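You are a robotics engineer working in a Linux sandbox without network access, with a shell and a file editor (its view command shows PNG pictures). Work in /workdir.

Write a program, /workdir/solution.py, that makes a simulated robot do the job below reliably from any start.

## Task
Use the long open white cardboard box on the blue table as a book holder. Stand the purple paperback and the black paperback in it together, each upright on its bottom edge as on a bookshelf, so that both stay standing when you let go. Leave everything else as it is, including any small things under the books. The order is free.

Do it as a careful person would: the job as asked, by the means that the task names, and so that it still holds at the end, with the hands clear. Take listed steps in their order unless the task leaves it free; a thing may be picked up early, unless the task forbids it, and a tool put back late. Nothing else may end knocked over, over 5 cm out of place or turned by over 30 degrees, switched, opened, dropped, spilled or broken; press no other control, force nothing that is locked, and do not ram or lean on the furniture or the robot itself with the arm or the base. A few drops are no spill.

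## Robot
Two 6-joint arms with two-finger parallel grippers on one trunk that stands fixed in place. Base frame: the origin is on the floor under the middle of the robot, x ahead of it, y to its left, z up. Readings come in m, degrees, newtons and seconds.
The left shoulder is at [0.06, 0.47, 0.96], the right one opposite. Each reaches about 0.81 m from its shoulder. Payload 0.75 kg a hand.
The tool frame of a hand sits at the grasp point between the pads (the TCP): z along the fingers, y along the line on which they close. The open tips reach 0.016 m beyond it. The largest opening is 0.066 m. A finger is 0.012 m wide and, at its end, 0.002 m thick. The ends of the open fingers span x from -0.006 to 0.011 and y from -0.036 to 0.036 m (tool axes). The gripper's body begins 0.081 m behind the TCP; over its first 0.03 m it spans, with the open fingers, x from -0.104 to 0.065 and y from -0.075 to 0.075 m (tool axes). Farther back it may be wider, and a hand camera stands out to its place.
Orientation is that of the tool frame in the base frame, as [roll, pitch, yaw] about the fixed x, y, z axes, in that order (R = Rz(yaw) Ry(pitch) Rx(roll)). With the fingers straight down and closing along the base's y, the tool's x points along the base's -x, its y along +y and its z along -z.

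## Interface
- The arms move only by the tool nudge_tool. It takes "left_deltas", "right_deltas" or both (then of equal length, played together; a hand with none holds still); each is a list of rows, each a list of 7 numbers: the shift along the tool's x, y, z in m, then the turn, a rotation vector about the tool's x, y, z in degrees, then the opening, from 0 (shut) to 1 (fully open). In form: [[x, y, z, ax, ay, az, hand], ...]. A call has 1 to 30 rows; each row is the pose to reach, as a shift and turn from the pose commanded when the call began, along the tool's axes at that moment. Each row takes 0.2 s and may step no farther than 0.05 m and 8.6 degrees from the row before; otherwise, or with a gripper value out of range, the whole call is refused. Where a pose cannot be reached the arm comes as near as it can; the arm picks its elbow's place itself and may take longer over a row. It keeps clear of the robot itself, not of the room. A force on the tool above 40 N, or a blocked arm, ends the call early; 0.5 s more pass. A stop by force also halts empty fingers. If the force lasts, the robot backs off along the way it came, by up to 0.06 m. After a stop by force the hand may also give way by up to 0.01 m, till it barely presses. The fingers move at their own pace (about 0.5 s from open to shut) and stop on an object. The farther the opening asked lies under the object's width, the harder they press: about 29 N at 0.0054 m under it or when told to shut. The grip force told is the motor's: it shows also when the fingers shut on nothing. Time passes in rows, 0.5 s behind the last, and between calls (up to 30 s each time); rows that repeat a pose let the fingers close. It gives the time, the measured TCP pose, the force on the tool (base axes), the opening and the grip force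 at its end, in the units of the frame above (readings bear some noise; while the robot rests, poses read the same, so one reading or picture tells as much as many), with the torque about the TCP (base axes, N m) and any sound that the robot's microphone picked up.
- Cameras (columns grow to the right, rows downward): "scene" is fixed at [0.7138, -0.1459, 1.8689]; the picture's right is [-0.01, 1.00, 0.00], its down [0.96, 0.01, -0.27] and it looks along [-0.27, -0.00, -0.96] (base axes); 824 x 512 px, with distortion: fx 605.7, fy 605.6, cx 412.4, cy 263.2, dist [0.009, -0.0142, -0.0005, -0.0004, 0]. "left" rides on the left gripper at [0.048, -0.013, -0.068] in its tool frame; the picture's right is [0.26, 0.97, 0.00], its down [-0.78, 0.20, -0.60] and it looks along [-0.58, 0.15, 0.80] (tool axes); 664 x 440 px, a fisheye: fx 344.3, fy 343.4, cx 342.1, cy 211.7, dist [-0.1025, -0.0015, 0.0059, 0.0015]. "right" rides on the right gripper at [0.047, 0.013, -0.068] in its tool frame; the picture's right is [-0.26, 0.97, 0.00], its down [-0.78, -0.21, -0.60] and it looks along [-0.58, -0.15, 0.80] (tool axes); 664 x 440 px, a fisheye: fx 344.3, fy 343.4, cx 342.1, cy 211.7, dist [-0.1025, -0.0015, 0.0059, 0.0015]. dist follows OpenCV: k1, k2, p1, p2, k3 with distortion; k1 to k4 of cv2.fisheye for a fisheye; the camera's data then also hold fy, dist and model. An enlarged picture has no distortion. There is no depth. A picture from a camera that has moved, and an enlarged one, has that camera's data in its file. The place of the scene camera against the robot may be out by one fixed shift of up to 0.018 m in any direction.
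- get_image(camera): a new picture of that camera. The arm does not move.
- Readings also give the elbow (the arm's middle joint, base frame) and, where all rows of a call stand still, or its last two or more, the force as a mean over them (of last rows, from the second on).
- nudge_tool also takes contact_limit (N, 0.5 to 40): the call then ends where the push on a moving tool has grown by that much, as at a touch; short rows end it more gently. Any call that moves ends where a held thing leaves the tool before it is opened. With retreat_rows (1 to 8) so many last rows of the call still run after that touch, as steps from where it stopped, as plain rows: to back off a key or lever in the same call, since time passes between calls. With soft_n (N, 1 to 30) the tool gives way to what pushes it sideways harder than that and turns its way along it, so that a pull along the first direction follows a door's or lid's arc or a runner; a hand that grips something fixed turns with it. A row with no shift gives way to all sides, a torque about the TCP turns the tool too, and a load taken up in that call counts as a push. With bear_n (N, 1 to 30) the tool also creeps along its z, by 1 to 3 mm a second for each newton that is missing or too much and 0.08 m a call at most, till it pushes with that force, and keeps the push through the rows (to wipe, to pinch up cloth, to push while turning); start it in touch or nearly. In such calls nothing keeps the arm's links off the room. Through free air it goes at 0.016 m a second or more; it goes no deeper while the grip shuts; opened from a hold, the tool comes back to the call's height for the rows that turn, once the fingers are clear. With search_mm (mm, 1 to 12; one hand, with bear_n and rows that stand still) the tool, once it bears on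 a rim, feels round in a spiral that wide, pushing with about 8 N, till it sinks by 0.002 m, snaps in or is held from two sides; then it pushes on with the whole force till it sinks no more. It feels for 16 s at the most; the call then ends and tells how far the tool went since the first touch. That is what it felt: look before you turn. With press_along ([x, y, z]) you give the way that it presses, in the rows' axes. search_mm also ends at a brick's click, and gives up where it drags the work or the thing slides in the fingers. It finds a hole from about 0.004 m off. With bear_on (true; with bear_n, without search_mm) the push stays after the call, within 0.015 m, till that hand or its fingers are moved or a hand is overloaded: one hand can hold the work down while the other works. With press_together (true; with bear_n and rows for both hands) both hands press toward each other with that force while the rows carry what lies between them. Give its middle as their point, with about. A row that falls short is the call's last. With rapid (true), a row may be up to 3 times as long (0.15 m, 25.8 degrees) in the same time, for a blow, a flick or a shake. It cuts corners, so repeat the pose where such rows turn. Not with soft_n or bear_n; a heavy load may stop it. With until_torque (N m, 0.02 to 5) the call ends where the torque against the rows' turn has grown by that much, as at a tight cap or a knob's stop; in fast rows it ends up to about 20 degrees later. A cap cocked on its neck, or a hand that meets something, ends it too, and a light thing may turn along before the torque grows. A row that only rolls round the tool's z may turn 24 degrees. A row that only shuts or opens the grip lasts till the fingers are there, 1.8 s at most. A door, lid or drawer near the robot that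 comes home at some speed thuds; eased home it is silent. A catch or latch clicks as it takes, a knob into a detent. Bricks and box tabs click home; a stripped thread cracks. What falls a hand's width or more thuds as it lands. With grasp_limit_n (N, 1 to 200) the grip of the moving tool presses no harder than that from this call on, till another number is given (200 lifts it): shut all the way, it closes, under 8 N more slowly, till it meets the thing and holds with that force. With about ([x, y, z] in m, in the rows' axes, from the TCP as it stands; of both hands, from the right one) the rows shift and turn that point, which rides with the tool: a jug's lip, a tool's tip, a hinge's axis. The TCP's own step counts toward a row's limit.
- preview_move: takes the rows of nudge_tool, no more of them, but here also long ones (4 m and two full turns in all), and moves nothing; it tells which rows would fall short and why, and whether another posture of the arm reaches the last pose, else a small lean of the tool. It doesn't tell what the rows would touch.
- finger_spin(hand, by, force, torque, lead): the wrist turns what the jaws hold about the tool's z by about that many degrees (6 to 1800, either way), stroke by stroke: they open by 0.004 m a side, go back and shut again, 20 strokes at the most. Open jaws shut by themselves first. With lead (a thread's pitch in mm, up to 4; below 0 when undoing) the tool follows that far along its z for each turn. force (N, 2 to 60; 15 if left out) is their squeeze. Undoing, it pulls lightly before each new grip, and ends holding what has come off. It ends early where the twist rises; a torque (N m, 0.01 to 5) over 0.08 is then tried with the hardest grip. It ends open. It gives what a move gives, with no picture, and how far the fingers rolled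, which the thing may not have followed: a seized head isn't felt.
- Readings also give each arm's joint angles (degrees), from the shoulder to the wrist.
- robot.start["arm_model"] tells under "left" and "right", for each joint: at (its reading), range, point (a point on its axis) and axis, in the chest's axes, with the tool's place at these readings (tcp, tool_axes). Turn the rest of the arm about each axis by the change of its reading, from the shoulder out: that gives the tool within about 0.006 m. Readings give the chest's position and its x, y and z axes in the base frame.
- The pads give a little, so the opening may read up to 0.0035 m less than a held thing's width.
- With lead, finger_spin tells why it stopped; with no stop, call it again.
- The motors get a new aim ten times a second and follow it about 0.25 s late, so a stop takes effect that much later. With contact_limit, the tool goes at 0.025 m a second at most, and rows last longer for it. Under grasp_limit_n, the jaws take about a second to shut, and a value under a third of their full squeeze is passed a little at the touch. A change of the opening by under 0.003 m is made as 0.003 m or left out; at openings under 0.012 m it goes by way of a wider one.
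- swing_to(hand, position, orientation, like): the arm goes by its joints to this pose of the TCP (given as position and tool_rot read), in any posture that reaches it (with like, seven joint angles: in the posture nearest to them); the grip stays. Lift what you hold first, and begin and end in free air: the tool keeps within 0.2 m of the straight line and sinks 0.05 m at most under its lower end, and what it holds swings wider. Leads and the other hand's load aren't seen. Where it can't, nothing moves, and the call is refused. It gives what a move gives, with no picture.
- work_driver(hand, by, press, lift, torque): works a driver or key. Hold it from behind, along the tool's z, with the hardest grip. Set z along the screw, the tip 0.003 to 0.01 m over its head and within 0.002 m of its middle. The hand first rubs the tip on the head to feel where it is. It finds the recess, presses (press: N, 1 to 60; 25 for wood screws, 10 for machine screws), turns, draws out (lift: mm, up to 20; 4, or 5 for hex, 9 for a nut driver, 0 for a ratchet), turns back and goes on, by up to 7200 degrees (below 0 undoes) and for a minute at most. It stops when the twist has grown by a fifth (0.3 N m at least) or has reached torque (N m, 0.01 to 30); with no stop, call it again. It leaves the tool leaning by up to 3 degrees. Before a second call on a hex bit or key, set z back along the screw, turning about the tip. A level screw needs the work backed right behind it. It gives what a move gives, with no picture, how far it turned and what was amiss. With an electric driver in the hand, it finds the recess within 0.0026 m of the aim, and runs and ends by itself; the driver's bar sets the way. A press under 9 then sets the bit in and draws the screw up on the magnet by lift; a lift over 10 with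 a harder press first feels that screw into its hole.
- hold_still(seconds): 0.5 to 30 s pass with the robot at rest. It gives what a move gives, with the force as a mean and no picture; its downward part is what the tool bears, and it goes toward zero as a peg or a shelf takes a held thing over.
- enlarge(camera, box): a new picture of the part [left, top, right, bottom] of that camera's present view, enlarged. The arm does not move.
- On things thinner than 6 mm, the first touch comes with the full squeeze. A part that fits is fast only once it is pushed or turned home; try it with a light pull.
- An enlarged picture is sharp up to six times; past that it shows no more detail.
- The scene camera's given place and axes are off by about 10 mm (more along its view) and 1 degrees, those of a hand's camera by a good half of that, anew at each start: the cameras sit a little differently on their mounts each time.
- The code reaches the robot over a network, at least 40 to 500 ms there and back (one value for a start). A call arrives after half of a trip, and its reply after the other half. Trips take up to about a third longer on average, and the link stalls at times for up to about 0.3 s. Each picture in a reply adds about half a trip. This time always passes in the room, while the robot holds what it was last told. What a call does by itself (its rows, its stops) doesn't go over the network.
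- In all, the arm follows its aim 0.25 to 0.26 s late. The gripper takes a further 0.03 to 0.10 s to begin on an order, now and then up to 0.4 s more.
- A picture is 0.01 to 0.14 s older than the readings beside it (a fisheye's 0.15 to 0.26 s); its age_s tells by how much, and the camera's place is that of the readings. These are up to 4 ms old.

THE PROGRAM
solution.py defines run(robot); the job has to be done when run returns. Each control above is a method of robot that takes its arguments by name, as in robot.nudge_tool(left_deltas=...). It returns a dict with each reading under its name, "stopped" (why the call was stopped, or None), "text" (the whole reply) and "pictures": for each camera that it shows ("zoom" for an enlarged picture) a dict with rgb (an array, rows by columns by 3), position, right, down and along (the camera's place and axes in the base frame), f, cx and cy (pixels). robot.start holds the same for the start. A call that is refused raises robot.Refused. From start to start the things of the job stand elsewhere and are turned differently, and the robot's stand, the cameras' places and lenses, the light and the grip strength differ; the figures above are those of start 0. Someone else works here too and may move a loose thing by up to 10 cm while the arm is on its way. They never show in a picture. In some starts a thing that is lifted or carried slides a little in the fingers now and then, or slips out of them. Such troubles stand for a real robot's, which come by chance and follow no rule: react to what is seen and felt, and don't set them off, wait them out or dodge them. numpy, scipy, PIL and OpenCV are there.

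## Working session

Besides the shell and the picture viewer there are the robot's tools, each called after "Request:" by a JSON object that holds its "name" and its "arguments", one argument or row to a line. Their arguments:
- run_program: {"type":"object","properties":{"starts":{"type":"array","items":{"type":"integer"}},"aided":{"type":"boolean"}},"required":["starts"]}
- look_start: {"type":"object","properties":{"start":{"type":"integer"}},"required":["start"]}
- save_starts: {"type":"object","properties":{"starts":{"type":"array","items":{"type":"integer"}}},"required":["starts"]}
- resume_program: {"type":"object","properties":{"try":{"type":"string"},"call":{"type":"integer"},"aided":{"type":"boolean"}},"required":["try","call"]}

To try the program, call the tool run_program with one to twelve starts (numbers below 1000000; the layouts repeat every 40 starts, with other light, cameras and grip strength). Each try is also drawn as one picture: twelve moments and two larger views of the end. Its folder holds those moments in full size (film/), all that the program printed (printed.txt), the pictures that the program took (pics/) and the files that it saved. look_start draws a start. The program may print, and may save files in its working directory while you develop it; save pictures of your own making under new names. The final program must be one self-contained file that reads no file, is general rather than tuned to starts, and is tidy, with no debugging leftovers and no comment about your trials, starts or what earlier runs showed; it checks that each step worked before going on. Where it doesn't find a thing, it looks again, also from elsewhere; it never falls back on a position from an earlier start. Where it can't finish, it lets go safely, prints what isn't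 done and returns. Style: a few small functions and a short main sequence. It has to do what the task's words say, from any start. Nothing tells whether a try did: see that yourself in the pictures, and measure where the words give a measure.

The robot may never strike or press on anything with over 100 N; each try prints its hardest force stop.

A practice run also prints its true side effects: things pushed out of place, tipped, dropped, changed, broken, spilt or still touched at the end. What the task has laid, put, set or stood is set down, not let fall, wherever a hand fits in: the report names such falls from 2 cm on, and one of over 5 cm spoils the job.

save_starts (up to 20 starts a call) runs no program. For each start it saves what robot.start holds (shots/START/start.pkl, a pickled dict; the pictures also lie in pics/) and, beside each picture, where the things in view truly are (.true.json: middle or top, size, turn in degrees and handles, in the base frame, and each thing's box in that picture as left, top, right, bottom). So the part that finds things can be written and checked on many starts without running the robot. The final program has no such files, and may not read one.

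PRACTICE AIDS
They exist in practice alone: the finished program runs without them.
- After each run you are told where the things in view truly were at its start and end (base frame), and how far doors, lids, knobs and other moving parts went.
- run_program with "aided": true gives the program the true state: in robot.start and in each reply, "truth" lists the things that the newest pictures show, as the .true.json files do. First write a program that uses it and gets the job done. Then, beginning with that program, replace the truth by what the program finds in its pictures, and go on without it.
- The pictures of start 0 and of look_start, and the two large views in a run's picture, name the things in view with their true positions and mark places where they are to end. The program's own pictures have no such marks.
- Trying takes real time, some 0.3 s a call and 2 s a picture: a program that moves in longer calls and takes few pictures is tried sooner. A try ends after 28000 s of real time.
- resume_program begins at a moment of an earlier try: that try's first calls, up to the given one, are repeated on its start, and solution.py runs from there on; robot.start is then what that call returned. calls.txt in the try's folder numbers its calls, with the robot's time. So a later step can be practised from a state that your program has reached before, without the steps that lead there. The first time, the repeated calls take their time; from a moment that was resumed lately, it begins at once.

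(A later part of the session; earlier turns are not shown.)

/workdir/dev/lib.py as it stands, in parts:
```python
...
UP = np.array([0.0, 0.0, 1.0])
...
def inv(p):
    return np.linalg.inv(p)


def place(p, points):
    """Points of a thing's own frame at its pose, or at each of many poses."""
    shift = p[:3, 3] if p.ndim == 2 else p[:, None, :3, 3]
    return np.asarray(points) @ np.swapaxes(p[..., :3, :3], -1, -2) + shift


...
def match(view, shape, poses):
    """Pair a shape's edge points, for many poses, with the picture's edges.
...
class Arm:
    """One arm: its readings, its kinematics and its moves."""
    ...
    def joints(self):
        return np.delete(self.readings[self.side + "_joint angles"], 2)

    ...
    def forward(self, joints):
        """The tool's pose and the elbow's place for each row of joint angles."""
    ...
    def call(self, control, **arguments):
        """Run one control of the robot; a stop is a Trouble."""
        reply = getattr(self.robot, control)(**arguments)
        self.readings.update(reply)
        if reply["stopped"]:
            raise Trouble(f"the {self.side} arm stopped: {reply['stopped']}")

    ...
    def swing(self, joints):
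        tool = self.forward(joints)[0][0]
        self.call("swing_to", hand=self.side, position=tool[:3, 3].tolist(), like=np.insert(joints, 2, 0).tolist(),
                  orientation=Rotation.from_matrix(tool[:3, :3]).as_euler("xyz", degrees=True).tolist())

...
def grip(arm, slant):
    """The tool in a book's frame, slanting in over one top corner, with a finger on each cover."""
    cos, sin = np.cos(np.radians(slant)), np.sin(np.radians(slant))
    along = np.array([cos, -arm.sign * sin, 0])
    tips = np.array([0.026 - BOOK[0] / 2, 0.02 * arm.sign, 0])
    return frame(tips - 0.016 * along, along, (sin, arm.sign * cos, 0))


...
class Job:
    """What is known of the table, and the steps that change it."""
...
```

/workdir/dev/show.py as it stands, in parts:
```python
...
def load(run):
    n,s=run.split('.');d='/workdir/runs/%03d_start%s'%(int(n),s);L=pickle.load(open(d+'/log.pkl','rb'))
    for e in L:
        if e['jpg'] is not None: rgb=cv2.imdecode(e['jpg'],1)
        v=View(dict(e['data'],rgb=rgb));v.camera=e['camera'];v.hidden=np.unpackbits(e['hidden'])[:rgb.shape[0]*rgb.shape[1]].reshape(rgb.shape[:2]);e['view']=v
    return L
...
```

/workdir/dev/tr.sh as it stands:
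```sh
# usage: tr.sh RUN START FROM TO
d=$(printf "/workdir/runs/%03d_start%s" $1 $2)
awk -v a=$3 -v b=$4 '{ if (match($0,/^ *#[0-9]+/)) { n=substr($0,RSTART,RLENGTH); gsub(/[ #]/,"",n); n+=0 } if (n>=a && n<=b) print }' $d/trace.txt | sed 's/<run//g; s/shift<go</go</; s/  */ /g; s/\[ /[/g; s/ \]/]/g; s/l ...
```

```bash
cd /workdir/dev; for a in "3 62 64" "16 146 148" "23 52 54" "24 26 28" "25 36 40" "26 116 118" "27 50 52"; do set -- $a; echo "== $1"; sh tr.sh 14 $1 $2 $3 200 | grep -v "^Trouble\|TROUBLE" | uniq; done; echo; sh tr.sh 14 25 100 114 200 | uniq
```

```text
== 3
 #62 t88 l swing<travel<travel<park p[0.393 0.343 1.014] q[-3 -1 112 48 78 33] F[2 -2 -9] w0.0655 
 #63 t90 l swing<travel<travel<park p[0.363 0.45 1.05] q[-12 -9 105 24 89 7] F[0 -1 -9] w0.0655 
 #64 t91 l swing<travel<travel<park p[0.303 0.559 1.109] q[-20 -17 99 0 100 -20] F[1 0 -9] w0.0655 
REFUSED after #64 it found no way there; nothing moved [11. 23. 0. 73. -27. 32. -27.]
== 16
 #146 t197 l swing<travel<travel<park p[0.542 0.432 1.026] q[7 -1 110 -17 25 -44] F[0 0 -9] w0.0660 
 #147 t198 l swing<travel<travel<park p[0.44 0.539 1.055] q[-6 -9 104 -8 63 -32] F[0 0 -9] w0.0660 
 #148 t200 l swing<travel<travel<park p[0.302 0.56 1.109] q[-20 -17 98 0 100 -21] F[1 0 -9] w0.0660 
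REFUSED after #148 it found no way there; nothing moved [16. 20. 0. 75. 7. 38. -52.]
REFUSED after #148 it found no way there; nothing moved [18. 21. 0. 76. 2. 33. -56.]
REFUSED after #148 it found no way there; nothing moved [15. 20. 0. 73. 4. 43. -51.]
REFUSED after #148 it found no way there; nothing moved [17. 20. 0. 75. 4. 38. -52.]
== 23
 #52 t72 l swing<travel<travel<park p[0.537 0.463 1.02] q[3 -1 110 -12 27 -42] F[3 -2 -8] w0.0660 
 #53 t74 l swing<travel<travel<park p[0.435 0.546 1.052] q[-9 -9 104 -6 64 -32] F[2 0 -8] w0.0660 
 #54 t75 l swing<travel<travel<park p[0.303 0.561 1.11] q[-20 -17 98 0 100 -21] F[2 -2 -7] w0.0660 
REFUSED after #54 it found no way there; nothing moved [17. 20. 0. 74. 9. 40. -54.]
REFUSED after #54 it found no way there; nothing moved [18. 19. 0. 73. 11. 46. -56.]
REFUSED after #54 it found no way there; nothing moved [18. 22. 0. 73. 10. 41. -61.]
REFUSED after #54 it found no way there; nothing moved [17. 21. 0. 72. 10. 39. -60.]
== 24
 #26 t34 l set_fingers<grasp<take<fetch p[0.478 0.293 0.807] q[0 48 119 -66 -80 -79] F[-7 1 7] w0.0218 
 #27 t37 l go<take<fetch p[0.477 0.293 0.959] q[0 19 125 -72 -70 -55] F[7 1 -12] w0.0216 
 #28 t38 l swing<travel<travel<park p[0.597 0.377 0.956] q[-2 20 113 -61 -40 -48] F[-14 0 2] w0.0216 
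REFUSED after #28 it found no way there; nothing moved [-6. 21. 0. 86. -36. 20. -33.]
REFUSED after #28 it found no way there; nothing moved [-7. 21. 0. 80. -30. 35. -30.]
== 25
 #36 t51 l swing<travel<travel<park p[0.503 0.559 1.098] q[-12 24 48 0 111 -11] F[-8 -2 -12] w0.0216 
#37 scene pap[0.501 -0.188 0.799] y88 t90 f0.788 tis[0.469 0.024 0.756] y16 t0 f0.720 pap[0.492 0.556 1.019] y91 t32 f0.913
#38 scene pap[0.501 -0.188 0.799] y88 t90 f0.788 tis[0.469 0.024 0.756] y16 t0 f0.720 pap[0.492 0.557 1.02] y91 t32 f0.914
SURVEY box [0.462 0.012 0.72] 16 {'purple': (array([0.496, -0.198, 0.797]), -8)} {}
PLAN black left 75 right 60 [0.018 -0.025 1.] 1.06
 #39 t58 l swing<travel<travel<hand_over p[0.622 0.52 1.046] q[0 26 60 -14 71 -20] F[6 0 7] w0.0216 
 #40 t59 l swing<travel<travel<hand_over p[0.7 0.398 1.039] q[11 27 72 -28 30 -28] F[5 -1 5] w0.0216 
REFUSED after #40 it found no way there; nothing moved [33. 28. 0. 96. -58. -52. -45.]
== 26
 #116 t181 l swing<travel<travel<park p[0.544 0.43 1.023] q[8 0 110 -16 25 -44] F[1 0 -10] w0.0660 
 #117 t182 l swing<travel<travel<park p[0.442 0.538 1.052] q[-6 -8 104 -8 63 -33] F[1 -1 -11] w0.0660 
 #118 t184 l swing<travel<travel<park p[0.303 0.561 1.109] q[-20 -17 98 0 100 -21] F[2 -1 -9] w0.0660 
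REFUSED after #118 it found no way there; nothing moved [17. 19. 0. 77. 4. 36. -52.]
REFUSED after #118 it found no way there; nothing moved [19. 19. 0. 77. 3. 37. -61.]
REFUSED after #118 it found no way there; nothing moved [16. 20. 0. 75. 1. 40. -51.]
REFUSED after #118 it found no way there; nothing moved [19. 19. 0. 77. 1. 36. -52.]
== 27
 #50 t66 r swing<travel<travel<park p[0.542 -0.432 1.024] q[7 0 110 -16 25 -44] F[2 1 -9] w0.0660 
 #51 t67 r swing<travel<travel<park p[0.441 -0.539 1.054] q[-6 -9 104 -9 63 -32] F[3 -1 -8] w0.0660 
 #52 t69 r swing<travel<travel<park p[0.303 -0.56 1.11] q[-20 -17 98 0 100 -21] F[2 0 -7] w0.0660 
REFUSED after #52 it found no way there; nothing moved [15. 21. 0. 76. -17. 39. -38.]
REFUSED after #52 it found no way there; nothing moved [14. 21. 0. 76. -17. 39. -38.]
REFUSED after #52 it found no way there; nothing moved [15. 21. 0. 76. -16. 39. -38.]
REFUSED after #52 it found no way there; nothing moved [14. 21. 0. 76. -17. 39. -38.]

 #100 t161 l swing<travel<travel<hand_over p[0.7 0.397 1.037] q[11 27 72 -29 30 -28] F[5 -2 5] w0.0216 
REFUSED after #100 it found no way there; nothing moved [33. 28. 0. 96. -58. -52. -45.]
Trouble: the left arm cannot swing to its place.
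TROUBLE #100 the left arm cannot swing to its place
#101 scene pap[0.501 -0.188 0.799] y88 t90 f0.788 tis[0.469 0.024 0.756] y16 t0 f0.720 pap[0.764 0.442 0.964] y51 t45 f0.887
 #102 t164 l set_fingers<draw_back<_d p[0.7 0.397 1.036] q[11 27 72 -29 30 -28] F[2 0 4] w0.0216 
 #103 t167 r set_fingers<let_go<draw_back<_d p[0.302 -0.561 1.114] q[-20 -17 98 0 101 -21] F[7 -2 3] w0.0660 
 #104 t169 r go<let_go<draw_back p[0.299 -0.56 1.196] q[-20 -14 78 0 116 -21] F[-12 4 -14] w0.0660 
 #105 t170 r set_fingers<let_go<draw_back<_d p[0.299 -0.56 1.197] q[-20 -14 78 0 116 -21] F[-9 4 -14] w0.0660 
 #106 t171 r go<draw_back<_d p[0.299 -0.559 1.207] q[-20 -13 75 0 119 -21] F[-10 5 -16] w0.0660 
 #107 t173 l go<draw_back<_d p[0.701 0.396 1.061] q[11 27 66 -24 37 -35] F[-12 4 -11] w0.0216 
 #108 t174 r swing<travel<travel<park p[0.307 -0.563 1.159] q[-20 -14 86 0 110 -21] F[14 -6 12] w0.0660 
 #109 t175 r swing<travel<travel<park p[0.303 -0.561 1.115] q[-20 -17 97 0 102 -21] F[13 -4 8] w0.0660 
 #110 t177 l swing<travel<travel<park p[0.622 0.512 1.044] q[0 27 58 -12 74 -24] F[-9 -1 -12] w0.0216 
 #111 t179 l swing<travel<travel<park p[0.519 0.557 1.095] q[-10 24 49 -1 106 -13] F[3 1 8] w0.0000 stopped (left hand): the held thing left the tool; the commanded pose is now the measured one ['hear
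Trouble: the left arm stopped: stopped (left hand): the held thing left the tool; the commanded pose is now the measured one.
TROUBLE #111 the left arm stopped: stopped (left hand): the held thing left the tool; the commanded pose is now the measured one
#112 scene pap[0.501 -0.188 0.799] y88 t90 f0.788 tis[0.469 0.024 0.756] y16 t0 f0.720 pap[0.463 0.655 0.731] y-25 t90 f0.720
 #113 t180 l set_fingers<draw_back<_d p[0.519 0.557 1.092] q[-10 24 49 -2 106 -13] F[6 2 8] w0.0000 
 #114 t183 l set_fingers<let_go<draw_back<_d p[0.52 0.557 1.089] q[-10 24 50 -2 105 -13] F[13 3 10] w0.0528 
```

View /workdir/runs/014_start25/film.png

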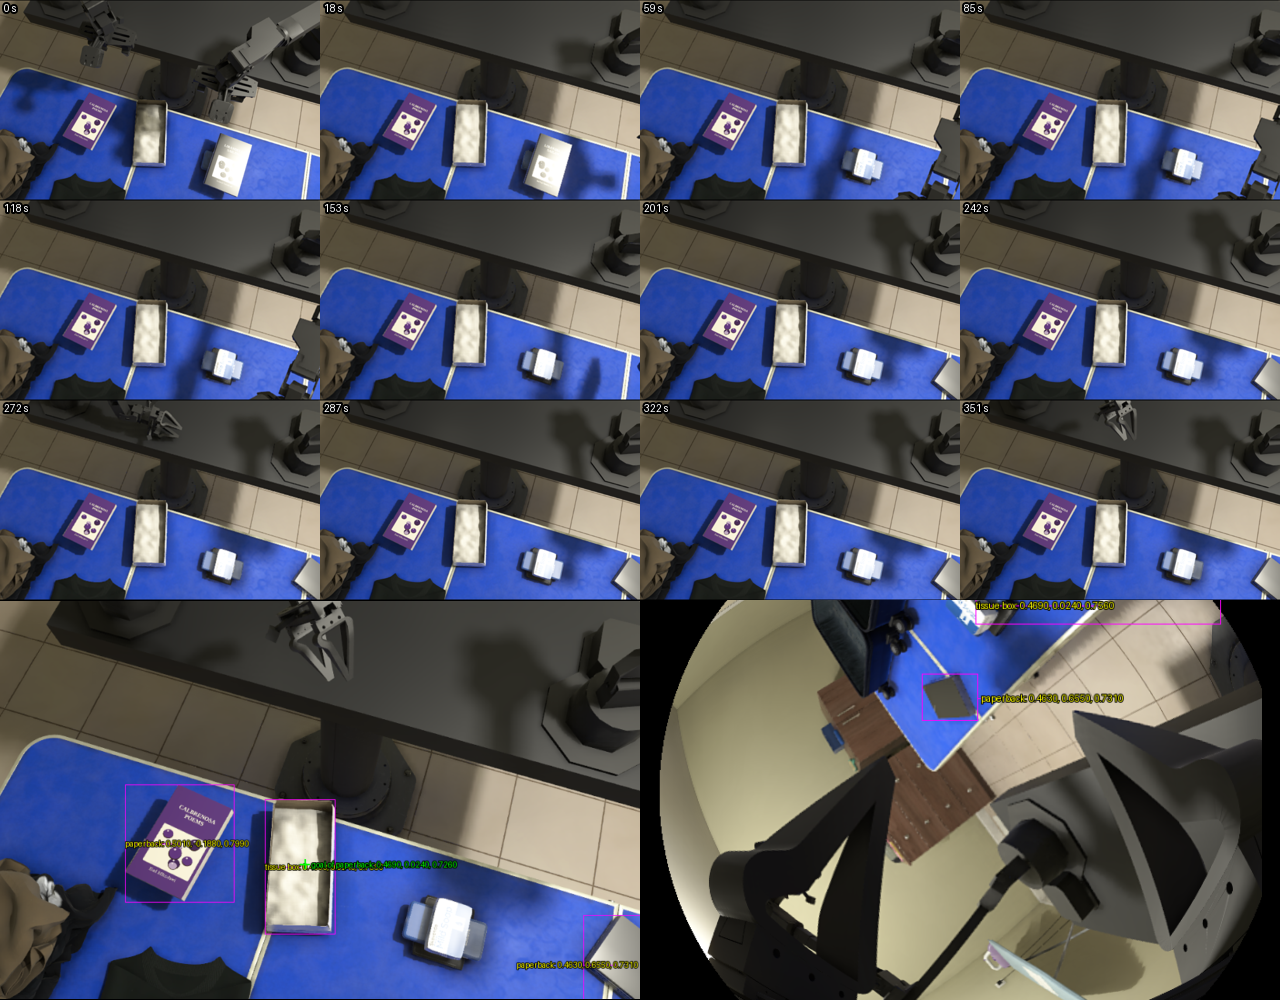

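```bash
cd /workdir/dev; cat > t_swing.py <<'E'
import glob,re,numpy as np
from lib import *
import pickle
d=pickle.load(open('../shots/0/start.pkl','rb'));arms={s[0]:Arm(None,s,d) for s in ('left','right')}
def shape(a,q0,q1):
    T=a.forward(np.linspace(q0,q1,21))[0][:,:3,3]
    dev=np.linalg.norm(T-np.linspace(T[0],T[-1],21),axis=1).max();return round(dev,3),round(min(T[0,2],T[-1,2])-T[:,2].min(),3)
ok=[];bad=[]
for f in sorted(glob.glob('../runs/01[0234]_*/trace.txt')):
    last={}
    for l in open(f):
        m=re.match(r' +#(\d+) t\d+ ([lr]) (\S+) p\[.*?\] q\[(.*?)\]',l)
        if m:
            q=np.array(m[4].split(),float);s=m[2]
            if s in last and re.match('swing|travel',m[3]) and last[s][4]*q[4]<=0: ok.append((s,last[s],q,shape(arms[s],last[s],q)))
            last[s]=q
        m=re.match(r'REFUSED.*\[(.*)\]',l)
        if m:
            q=np.delete(np.array(m[1].split(),float),2)
            s=min(last,key=lambda s:np.abs(last[s]-q).sum());bad.append((s,last[s],q,shape(arms[s],last[s],q)))
print(len(ok),len(bad))
for r in ok[::max(1,len(ok)//25)]: print('ok',r[0],r[1].astype(int),r[2].astype(int),*map(float,r[3]))
for r in bad[::14]: print('bad',r[0],r[1].astype(int),r[2].astype(int),*map(float,r[3]))
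print('max ok dq5',sorted(int(abs(r[1][4]-r[2][4])) for r in ok)[-15:],'min bad',sorted(int(abs(r[1][4]-r[2][4])) for r in bad)[:5])
E
python3 t_swing.py; grep -E "^#[0-9]+ scene" ../runs/014_start25/trace.txt | head -16 | sed 's/.*f0.720 //' | paste - -;  sh tr.sh 14 25 22 36 160
```

```text
103 172
ok r [-16  -5 118 -43  30 -27] [-14   1 124 -68  -2 -28] 0.015 0.0
ok l [-15   2 106 -52  26 -19] [-13  12 106 -77  -8 -21] 0.017 0.0
ok r [ 19  12 113 -28 -15 -54] [  6   2 111 -18  21 -43] 0.015 0.0
ok l [  2  -4  95 -72  25  12] [  14    3   89 -109  -10   28] 0.027 0.0
ok l [ 25   5 124 -19 -17 -61] [ 10  -3 118 -13  19 -48] 0.014 0.0
ok l [ 52  -4 110   1   8 -86] [  56   -8  123   35  -23 -124] 0.016 0.0
ok l [ 26   2 134 -24 -24 -67] [ 10  -6 137 -26   7 -56] 0.012 0.0
ok l [-18   0 111 -50  24 -26] [-18   9 114 -76 -10 -27] 0.017 0.0
ok l [ 17  14 110 -31 -15 -51] [  5   4 109 -21  21 -41] 0.015 0.0
ok r [ 22   8 120 -24 -16 -58] [  8  -1 116 -16  20 -45] 0.015 0.0
ok l [-11   0 110 -48  30 -22] [ -6   9 112 -69  -2 -25] 0.016 0.0
ok l [-15   0 109 -50  26 -22] [-12   9 110 -75  -7 -23] 0.017 0.0
ok l [-13   1 110 -52  23 -25] [ -8  10 112 -77 -12 -28] 0.019 0.0
ok l [ 31  19 101 -27  -9 -30] [ 39  19  88 -16  16 -12] 0.006 0.0
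ok l [ 52  24  90   4  -9 -63] [ 56  19  83  -6   8 -21] 0.004 0.0
ok l [ 31   8  88 -38   7 -55] [ 31   7  92 -62 -11 -31] 0.007 0.0
ok l [  7   6 105 -80 -16  51] [ -2  -2 103 -53  23  28] 0.025 0.0
ok r [ 46   1 102  10  10 -91] [  50   -4  118   39  -22 -117] 0.015 0.0
ok r [-14   1 102 -53  29 -19] [-11  10 105 -77  -8 -22] 0.019 0.0
ok l [ 22   8 116 -24 -12 -57] [  8   0 110 -18  26 -43] 0.015 0.0
ok r [  1   0 122 -51  10 -34] [  8   6 130 -70 -21 -36] 0.015 0.0
ok l [ 21   7 116 -25 -12 -56] [  7  -1 110 -17  25 -44] 0.015 0.0
ok l [ 35  14 121 -34 -50 -67] [  3  -1 110 -12  27 -42] 0.07 0.002
ok r [ 70  26 100 -86  13   5] [ 79  25 110 -48 -32 -46] 0.029 0.019
ok l [ 22   8 115 -25 -13 -55] [  8   0 110 -16  25 -44] 0.016 0.0
ok r [ 21   8 116 -25 -13 -56] [  7   0 110 -16  25 -44] 0.016 0.0
bad r [ 45  21 104  15 -31 -94] [ 16  20  75   7  38 -52] 0.037 0.0
bad r [  48   23  101   19  -30 -105] [ 18  22  73  10  41 -61] 0.038 0.0
bad r [ -6  10 101 -94 -38 -10] [ -9  16  74 -47  36 -10] 0.065 0.0
bad r [  -6    9   97 -100  -38   -1] [ -9  15  72 -50  36  -6] 0.068 0.0
bad l [ -2   8 101 -96 -34  -4] [ -7  15  74 -48  38  -8] 0.066 0.0
bad l [  -2    7   97 -104  -35    5] [ -7  14  72 -52  38  -3] 0.07 0.0
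bad l [ 11  27  72 -28  30 -28] [ 33  28  96 -58 -52 -45] 0.076 0.0
bad l [ 11  27  72 -29  30 -28] [ 33  28  96 -58 -52 -45] 0.076 0.0
bad r [ 48  15 106  11 -25 -96] [ 18  18  77   6  42 -54] 0.036 0.006
bad l [ 41  17 101 -44 -24 -53] [ 15  20  75 -22  43 -32] 0.057 0.0
bad r [ 33  21  96 -62 -42 -33] [ 11  21  72 -31  34 -22] 0.072 0.0
bad r [ 33  18  94 -67 -40 -27] [ 11  20  71 -33  35 -19] 0.074 0.0
bad r [ 33  16  89 -75 -38 -16] [ 11  19  68 -37  36 -14] 0.076 0.0
max ok dq5 [43, 45, 45, 45, 61, 62, 63, 64, 68, 68, 68, 70, 73, 74, 77] min bad [9, 9, 9, 18, 57]
pap[0.5   0.307 0.799] y88 t90 f0.788	pap[0.5   0.307 0.799] y88 t90 f0.788
pap[0.5   0.307 0.799] y88 t90 f0.788	pap[0.5   0.307 0.799] y88 t90 f0.788
pap[0.492 0.556 1.019] y91 t32 f0.913	pap[0.492 0.557 1.02 ] y91 t32 f0.914
pap[0.76  0.425 0.981] y51 t44 f0.910	pap[0.485 0.557 1.01 ] y90 t38 f0.905
pap[0.486 0.557 1.012] y90 t37 f0.906	pap[0.761 0.424 0.982] y51 t45 f0.911
pap[0.485 0.557 1.009] y90 t38 f0.903	pap[0.485 0.558 1.01 ] y90 t38 f0.905
pap[0.762 0.424 0.981] y51 t45 f0.911	pap[0.477 0.557 1.006] y90 t42 f0.902
pap[0.478 0.557 1.007] y90 t42 f0.903	pap[0.761 0.431 0.976] y51 t45 f0.902
 #22 t33 l go<grasp<take p[0.427 0.393 0.805] q[-20 50 112 77 89 107] F[6 3 2] w0.0660 
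 #23 t34 l go<grasp<take p[0.423 0.392 0.804] q[-20 50 113 77 89 107] F[7 4 -2] w0.0660 
#24 left pap[0.501 -0.188 0.799] y88 t90 f0.788 tis[0.469 0.024 0.756] y16 t0 f0.720 pap[0.5 0.307 0.799] y88 t90 f0.788
 fit see_close<grasp 0.92 n256 at [0.485 0.291 0.8] h-7.4 lean [0.2 0.5] step [3. -1. 5.] [0.4 0. 0.1]
 #25 t36 l go<grasp<take p[0.418 0.335 0.8] q[-11 50 116 86 86 105] F[10 3 -14] w0.0660 
 #26 t37 l go<grasp<take p[0.423 0.335 0.807] q[-10 48 117 86 85 105] F[10 3 -14] w0.0660 
#27 left pap[0.501 -0.188 0.799] y88 t90 f0.788 tis[0.469 0.024 0.756] y16 t0 f0.720 pap[0.5 0.307 0.799] y88 t90 f0.788
 fit see_close<grasp 0.94 n256 at [0.489 0.294 0.8] h-7.7 lean [0.5 0.4] step [3. 4. -0.] [-0.1 -0.4 -0.3]
 #28 t39 l go<grasp<take p[0.425 0.336 0.809] q[-10 48 116 85 86 105] F[-7 -3 1] w0.0660 
 #29 t40 l go<grasp<take p[0.429 0.338 0.812] q[-11 48 115 85 86 105] F[-11 -4 9] w0.0660 
 #30 t41 l go<grasp<take p[0.428 0.338 0.809] q[-11 48 115 85 86 105] F[-6 -2 8] w0.0660 
 #31 t43 l set_fingers<grasp<take<fetch p[0.427 0.339 0.807] q[-11 49 115 85 86 106] F[-8 -2 5] w0.0216 
 #32 t45 l go<take<fetch p[0.429 0.34 0.963] q[-11 21 120 83 88 130] F[6 0 -12] w0.0216 
 #33 t47 l swing<travel<travel<park p[0.438 0.365 0.974] q[-11 22 103 62 93 95] F[-16 -6 -1] w0.0216 
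 #34 t48 l swing<travel<travel<park p[0.461 0.416 0.995] q[-11 22 85 41 99 60] F[-19 -5 -6] w0.0220 
 #35 t50 l swing<travel<travel<park p[0.488 0.486 1.03] q[-11 23 67 21 104 24] F[-13 -4 -11] w0.0216 
 #36 t51 l swing<travel<travel<park p[0.503 0.559 1.098] q[-12 24 48 0 111 -11] F[-8 -2 -12] w0.0216 
```

```bash
cd /workdir/dev; cat > t_lever.py <<'E'
import glob,re,numpy as np
from lib import *
import pickle
d=pickle.load(open('../shots/0/start.pkl','rb'));arms={s[0]:Arm(None,s,d) for s in ('left','right')}
def lever(a,slant,Q):
    T=a.forward(Q)[0];B=T@inv(grip(a,slant));r=B[:,:3,3]-place(T,np.array([[0,0,0.008]]))[:,0]
    return np.einsum('ij,ij->i',np.cross(r,-UP),B[:,:3,2])*a.sign
for f in sorted(glob.glob('../runs/01[34]_*/trace.txt')):
    last={};L={'l':[],'r':[]};sl={};out=[]
    for l in open(f):
        m=re.match(r'PLAN \w+ (\w)\w+ (\d+) (\w)\w+ (\d+)',l)
        if m: sl[m[1]]=int(m[2]);sl[m[3]]=int(m[4]);who=m[3]
        m=re.match(r' +#(\d+) t\d+ ([lr]) (\S+) p\[.*?\] q\[(.*?)\].* w(\S+)',l)
        if m:
            q=np.array(m[4].split(),float);s=m[2]
            if abs(float(m[5])-.022)<.004 and s in last: L[s]+=list(lever(arms[s],sl[s],np.linspace(last[s],q,6)))
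            else: L[s]=[]
            last[s]=q
        m=re.match(r'SEEN #(\d+) at \[(.*?)\] lean \[(.*?)\]',l)
        if m and float(m[2].split()[2])>250 and len(L[who])>20:
            out.append('%s%d lever %d..%d lean %s'%(who,sl[who],1000*min(L[who]),1000*max(L[who]),m[3].split()));L[who]=[]
    print(f[8:-10],' | '.join(out[:3]))
E
python3 t_lever.py
cat lib.py > ../solution.py; cat >> ../solution.py <<'E'

def run(robot):
    np.set_printoptions(suppress=True,precision=0)
    job=Job(robot);arm=job.arms[1];q0=arm.joints.copy();print(q0)
    goal=np.array([11,23,73,-27,32,-27.])
    for f in (1,.85,.7,.55,.4):
        try:
            arm.swing(q0+f*(goal-q0));print(f,'ok',arm.joints)
            try: arm.swing(q0);print('back',arm.joints)
            except robot.Refused as e: print('back refused',e);return
        except robot.Refused as e: print(f,e)
E
```

```text
013_start12 l60 lever -3..26 lean ['3.5', '-0.8'] | l60 lever -70..27 lean ['-6.5', '-1.']
013_start13 l60 lever -4..28 lean ['2.3', '-0.5'] | r60 lever -5..30 lean ['-3.6', '0.7']
013_start16 r45 lever -72..25 lean ['1.9', '7.3'] | r45 lever 5..43 lean ['3.3', '6.6'] | r45 lever -31..25 lean ['1.4', '6.9']
013_start17 r75 lever 3..31 lean ['-5.5', '1.7'] | r75 lever 3..36 lean ['-3.1', '1.5']
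013_start3 r75 lever 0..27 lean ['0.', '4.8'] | r60 lever -45..41 lean ['-0.7', '5.1']
014_start16 r45 lever -68..28 lean ['3.2', '6.9'] | r45 lever 23..28 lean ['-0.1', '0.3'] | r45 lever -31..27 lean ['10.', '6.2']
014_start23 r45 lever -31..27 lean ['6.2', '1.7']
014_start24 
014_start25 
014_start26 r45 lever -69..26 lean ['10.1', '1.4'] | r45 lever -31..28 lean ['-0.', '0.9']
014_start27 l60 lever -44..27 lean ['-1.1', '-3.1'] | l60 lever -71..28 lean ['-1.6', '-4.1']
014_start28 r75 lever -68..28 lean ['4.9', '1.'] | l75 lever -68..29 lean ['-6.6', '-6.8']
014_start3 
```

Request:
{"name": "resume_program", "arguments": {
  "try": "runs/014_start3",
  "call": 64,
  "aided": true
}}

```text
start 3: the program ran to its end; ended at 102 s after 8 calls; force stops 0; side effects: paperback is still touched; paperback does not stay where it was left; picture: runs/015_start3/film.png
truly, at the start (base frame, m): paperback middle [0.551, -0.188, 0.799], turned 88.0 degrees; tissue box middle [0.562, 0.077, 0.756], turned -115.0 degrees; paperback middle [0.55, 0.307, 0.799], turned 88.0 degrees; soap box middle [0.55, 0.3, 0.771], turned -180.0 degrees; power bank middle [0.55, 0.3, 0.746], turned -180.0 degrees; wallet middle [0.55, 0.3, 0.729], turned -180.0 degrees
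truly, at the end (base frame, m): paperback middle [0.551, -0.188, 0.799], turned 88.0 degrees; tissue box middle [0.562, 0.077, 0.756], turned -115.0 degrees; paperback middle [0.552, -0.011, 1.022], turned 85.0 degrees; soap box middle [0.55, -0.2, 0.737], turned -180.0 degrees; soap box middle [0.55, 0.3, 0.771], turned -180.0 degrees; power bank middle [0.55, 0.3, 0.746], turned -180.0 degrees
truly, parts that move: back right wheel turns from 0 (shut) to 360 (open) degrees: 0 at the start, 0 to 0 on the way, 0 at the end; back right castor turns from 0 (shut) to 360 (open) degrees: -2.2 at the start, -2.2 to -2.2 on the way, -2.2 at the end; lid inner wheel turns from 0 (shut) to 360 (open) degrees: 0 at the start, 0 to 0 on the way, 0 at the end; lid inner castor turns from 0 (shut) to 360 (open) degrees: 1.9 at the start, 1.9 to 1.9 on the way, 1.9 at the end; back left wheel turns from 0 (shut) to 360 (open) degrees: -0 at the start, -0 to -0 on the way, -0 at the end; back left castor turns from 0 (shut) to 360 (open) degrees: 2.2 at the start, 2.2 to 2.2 on the way, 2.2 at the end
[ 33.  24.  99. -55. -46. -43.]
1 it found no way there; nothing moved
0.85 it found no way there; nothing moved
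0.7 ok [ 18.  25.  82. -33.   8. -34.]
back [ 33.  25.  99. -55. -46. -42.]
0.55 ok [ 21.  25.  86. -39.  -3. -35.]
back [ 33.  25.  99. -55. -45. -43.]
0.4 ok [ 25.  25.  90. -44. -15. -36.]
back [ 33.  25.  99. -55. -46. -43.]
```

```bash
cd /workdir/dev; for s in 16 23 25 26 27 28; do echo "== $s"; grep -E "^#[0-9]+ scene.*pap\[[-0-9. ]* -?0\.5[0-9]* +[01]\.[0-9 ]*\] y-?[0-9]+ t[0-9]+ f0\.[89]|PLAN" ../runs/014_start$s/trace.txt | grep -oE "PLAN.*|pap\[[-0-9. ]* -?0\.5[0-9]* +[01]\.[0-9 ]*\] y-?[0-9]+ t[0-9]+ f0\.[89][0-9]*" | cut -c1-45 | uniq | head -9; done; grep -h "gripper_force" -r ../runs/014_start25/calls.txt | head -3; head -c 600 ../runs/014_start25/calls.txt; ls ../runs/014_start25 ../runs/014_start25/pics | head -30
```

```text
== 16
PLAN purple right 45 right 45 [ 0.018 -0.025 
pap[ 0.47  -0.566  1.021] y-90 t47 f0.918
pap[ 0.471 -0.566  1.022] y-90 t47 f0.920
PLAN purple right 45 right 45 [ 0.018 -0.025 
pap[ 0.471 -0.566  1.024] y-90 t46 f0.921
PLAN black left 60 right 45 [-0.014  0.029  1
pap[ 0.464 -0.566  1.041] y-90 t43 f0.938
pap[ 0.462 -0.566  1.043] y-90 t44 f0.939
PLAN black right 45 right 45 [-0.014  0.029  
== 23
PLAN black left 60 right 45 [ 0.018 -0.025  1
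pap[ 0.473 -0.561  1.032] y-91 t41 f0.928
pap[ 0.472 -0.562  1.033] y-92 t41 f0.929
PLAN black right 45 right 45 [ 0.018 -0.025  
pap[ 0.473 -0.562  1.033] y-92 t41 f0.929
PLAN purple right 75 right 75 [-0.008  0.025 
== 25
PLAN black left 75 left 75 [0.018 0.025 1.   
pap[0.492 0.556 1.019] y91 t32 f0.913
pap[0.492 0.557 1.02 ] y91 t32 f0.914
PLAN black left 75 right 60 [ 0.018 -0.025  1
pap[0.485 0.557 1.01 ] y90 t38 f0.905
pap[0.486 0.557 1.012] y90 t37 f0.906
PLAN black left 75 right 60 [ 0.018 -0.025  1
pap[0.485 0.557 1.009] y90 t38 f0.903
pap[0.485 0.558 1.01 ] y90 t38 f0.905
== 26
PLAN purple right 45 right 45 [ 0.018 -0.025 
pap[ 0.477 -0.56   1.025] y-88 t39 f0.920
pap[ 0.478 -0.56   1.025] y-88 t39 f0.921
PLAN purple right 45 right 45 [ 0.018 -0.025 
pap[ 0.478 -0.56   1.027] y-88 t38 f0.922
PLAN black left 60 right 45 [-0.011  0.02   1
pap[ 0.463 -0.559  1.035] y-87 t47 f0.933
pap[ 0.463 -0.56   1.035] y-87 t47 f0.933
PLAN black right 45 right 45 [-0.011  0.02   
== 27
PLAN purple right 60 left 60 [0.018 0.025 1. 
pap[0.456 0.561 1.046] y91 t60 f0.953
pap[0.456 0.561 1.047] y91 t60 f0.953
PLAN purple left 60 left 60 [0.018 0.025 1.  
pap[0.456 0.561 1.047] y91 t60 f0.954
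PLAN black left 60 left 60 [-0.012 -0.025  1.
pap[0.455 0.56  1.025] y91 t61 f0.933
pap[0.456 0.561 1.026] y91 t61 f0.933
PLAN black left 60 left 60 [-0.012 -0.025  1.
== 28
PLAN purple right 75 right 75 [ 0.018 -0.025 
pap[ 0.452 -0.556  1.048] y-91 t69 f0.964
pap[ 0.451 -0.557  1.048] y-91 t69 f0.964
PLAN purple right 75 right 75 [ 0.018 -0.025 
pap[ 0.451 -0.557  1.049] y-91 t69 f0.964
PLAN black left 75 left 75 [-0.018  0.025  1.
pap[0.452 0.556 1.037] y94 t71 f0.954
pap[0.452 0.556 1.038] y94 t70 f0.955
PLAN black left 75 left 75 [-0.018  0.025  1.
1 1.5 s swing_to
2 3.1 s swing_to
3 3.3 s get_image
4 5.7 s swing_to
5 7.4 s swing_to
6 7.6 s get_image
7 8.5 s get_image
8 9.0 s get_image
9 11.1 s get_image
10 13.2 s get_image
11 16.9 s swing_to
12 18.4 s swing_to
13 19.9 s swing_to
14 21.5 s swing_to
15 21.7 s get_image
16 25.0 s swing_to
17 26.3 s swing_to
18 27.9 s nudge_tool
19 28.8 s nudge_tool
20 29.1 s get_image
21 31.8 s nudge_tool
22 32.8 s nudge_tool
23 33.8 s nudge_tool
24 34.0 s get_image
25 36.1 s nudge_tool
26 37.0 s nudge_tool
27 37.3 s get_image
28 38.7 s nudge_tool
29 39.6 s nudge_tool
30 40.6 s nudge_tool
31 42.6 s nudge_t../runs/014_start25:
calls.txt
film
film.png
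log.pkl
pics
printed.txt
solution.py
trace.txt

../runs/014_start25/pics:
000_left.json
000_left.png
000_right.json
000_right.png
000_scene.json
000_scene.png
003_left.json
003_left.png
007_right.json
007_right.png
008_scene.json
008_scene.png
009_scene.json
009_scene.png
010_scene.json
010_scene.png
011_scene.json
011_scene.png
017_left.json
```

```bash
cd /workdir/dev; cat lib.py > ../solution.py; cat >> ../solution.py <<'E'

def run(robot):
    np.set_printoptions(suppress=True,precision=3,linewidth=200)
    job=Job(robot);arm=job.arms[0];q0=arm.joints.copy();arm.opening=0
    def look():
        r=robot.get_image(camera='left');T=[t for t in robot.get_image(camera='scene')['truth'] if t['name']=='paperback' and t['centre'][1]>0]
        t=T[0];print(arm.joints.round(),'grip',arm.readings['left_gripper_force'],arm.width,'in tool',place(inv(arm.tool),np.array(t['centre'])),t['tilt'])
    look()
    goal=np.array([-12,24,48,0,111,-11.])
    for f in (.25,.5,.75,1):
        arm.swing(q0+f*(goal-q0));look()
    arm.call('hold_still',seconds=10);look()
E
```

```text
(no output)
```

Request:
{"name": "resume_program", "arguments": {
  "try": "runs/014_start25",
  "call": 32,
  "aided": true
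}}

```text
start 25: the program ran to its end; ended at 67 s after 17 calls; force stops 0; side effects: paperback is still touched; picture: runs/016_start25/film.png
truly, at the start (base frame, m): paperback middle [0.501, -0.188, 0.799], turned 88.0 degrees; tissue box middle [0.469, 0.024, 0.756], turned 16.0 degrees; paperback middle [0.5, 0.307, 0.799], turned 88.0 degrees; soap box middle [0.5, 0.3, 0.771], turned 180.0 degrees; power bank middle [0.5, 0.3, 0.746], turned -180.0 degrees; wallet middle [0.5, 0.3, 0.729], turned 180.0 degrees; soap box middle [0.5, -0.2, 0.737], turned 180.0 degrees; back left wheel middle [0.678, 0.249, 0.754], turned to -0.0 degrees (shut 0.0, open 360.0); back left castor middle [0.698, 0.239, 0.754], turned to 2.2 degrees (shut 0.0, open 360.0)
truly, at the end (base frame, m): paperback middle [0.501, -0.188, 0.799], turned 88.0 degrees; tissue box middle [0.469, 0.024, 0.756], turned 16.0 degrees; paperback middle [0.469, 0.56, 1.015], turned 92.0 degrees; soap box middle [0.5, 0.3, 0.771], turned -180.0 degrees; power bank middle [0.5, 0.3, 0.746], turned -180.0 degrees; wallet middle [0.5, 0.3, 0.729], turned -180.0 degrees
truly, parts that move: back left wheel turns from 0 (shut) to 360 (open) degrees: -0 at the start, -0 to -0 on the way, -0 at the end; back left castor turns from 0 (shut) to 360 (open) degrees: 2.2 at the start, 2.2 to 2.2 on the way, 2.2 at the end; lid inner wheel turns from 0 (shut) to 360 (open) degrees: 0 at the start, 0 to 0 on the way, 0 at the end; back right wheel turns from 0 (shut) to 360 (open) degrees: 0 at the start, 0 to 0 on the way, 0 at the end; back right castor turns from 0 (shut) to 360 (open) degrees: -2.2 at the start, -2.2 to -2.2 on the way, -2.2 at the end; lid inner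 castor turns from 0 (shut) to 360 (open) degrees: 1.9 at the start, 1.9 to 1.9 on the way, 1.9 at the end
[-11.  21. 120.  83.  88. 130.] grip 22.2 0.0216 in tool [0.069 0.002 0.043] 86
[-11.  22. 103.  62.  93.  95.] grip 22.4 0.0216 in tool [ 0.06  -0.006  0.05 ] 120
[-12.  23.  85.  42.  99.  60.] grip 23.1 0.022 in tool [ 0.041 -0.007  0.064] 105
[-12.  25.  67.  20. 105.  24.] grip 22.4 0.0216 in tool [ 0.032 -0.006  0.07 ] 74
[-12.  26.  49.   0. 111. -10.] grip 22.3 0.0216 in tool [ 0.029 -0.001  0.073] 54
[-12.  26.  48.   0. 111. -11.] grip 22.6 0.0216 in tool [ 0.03  -0.002  0.075] 53
```

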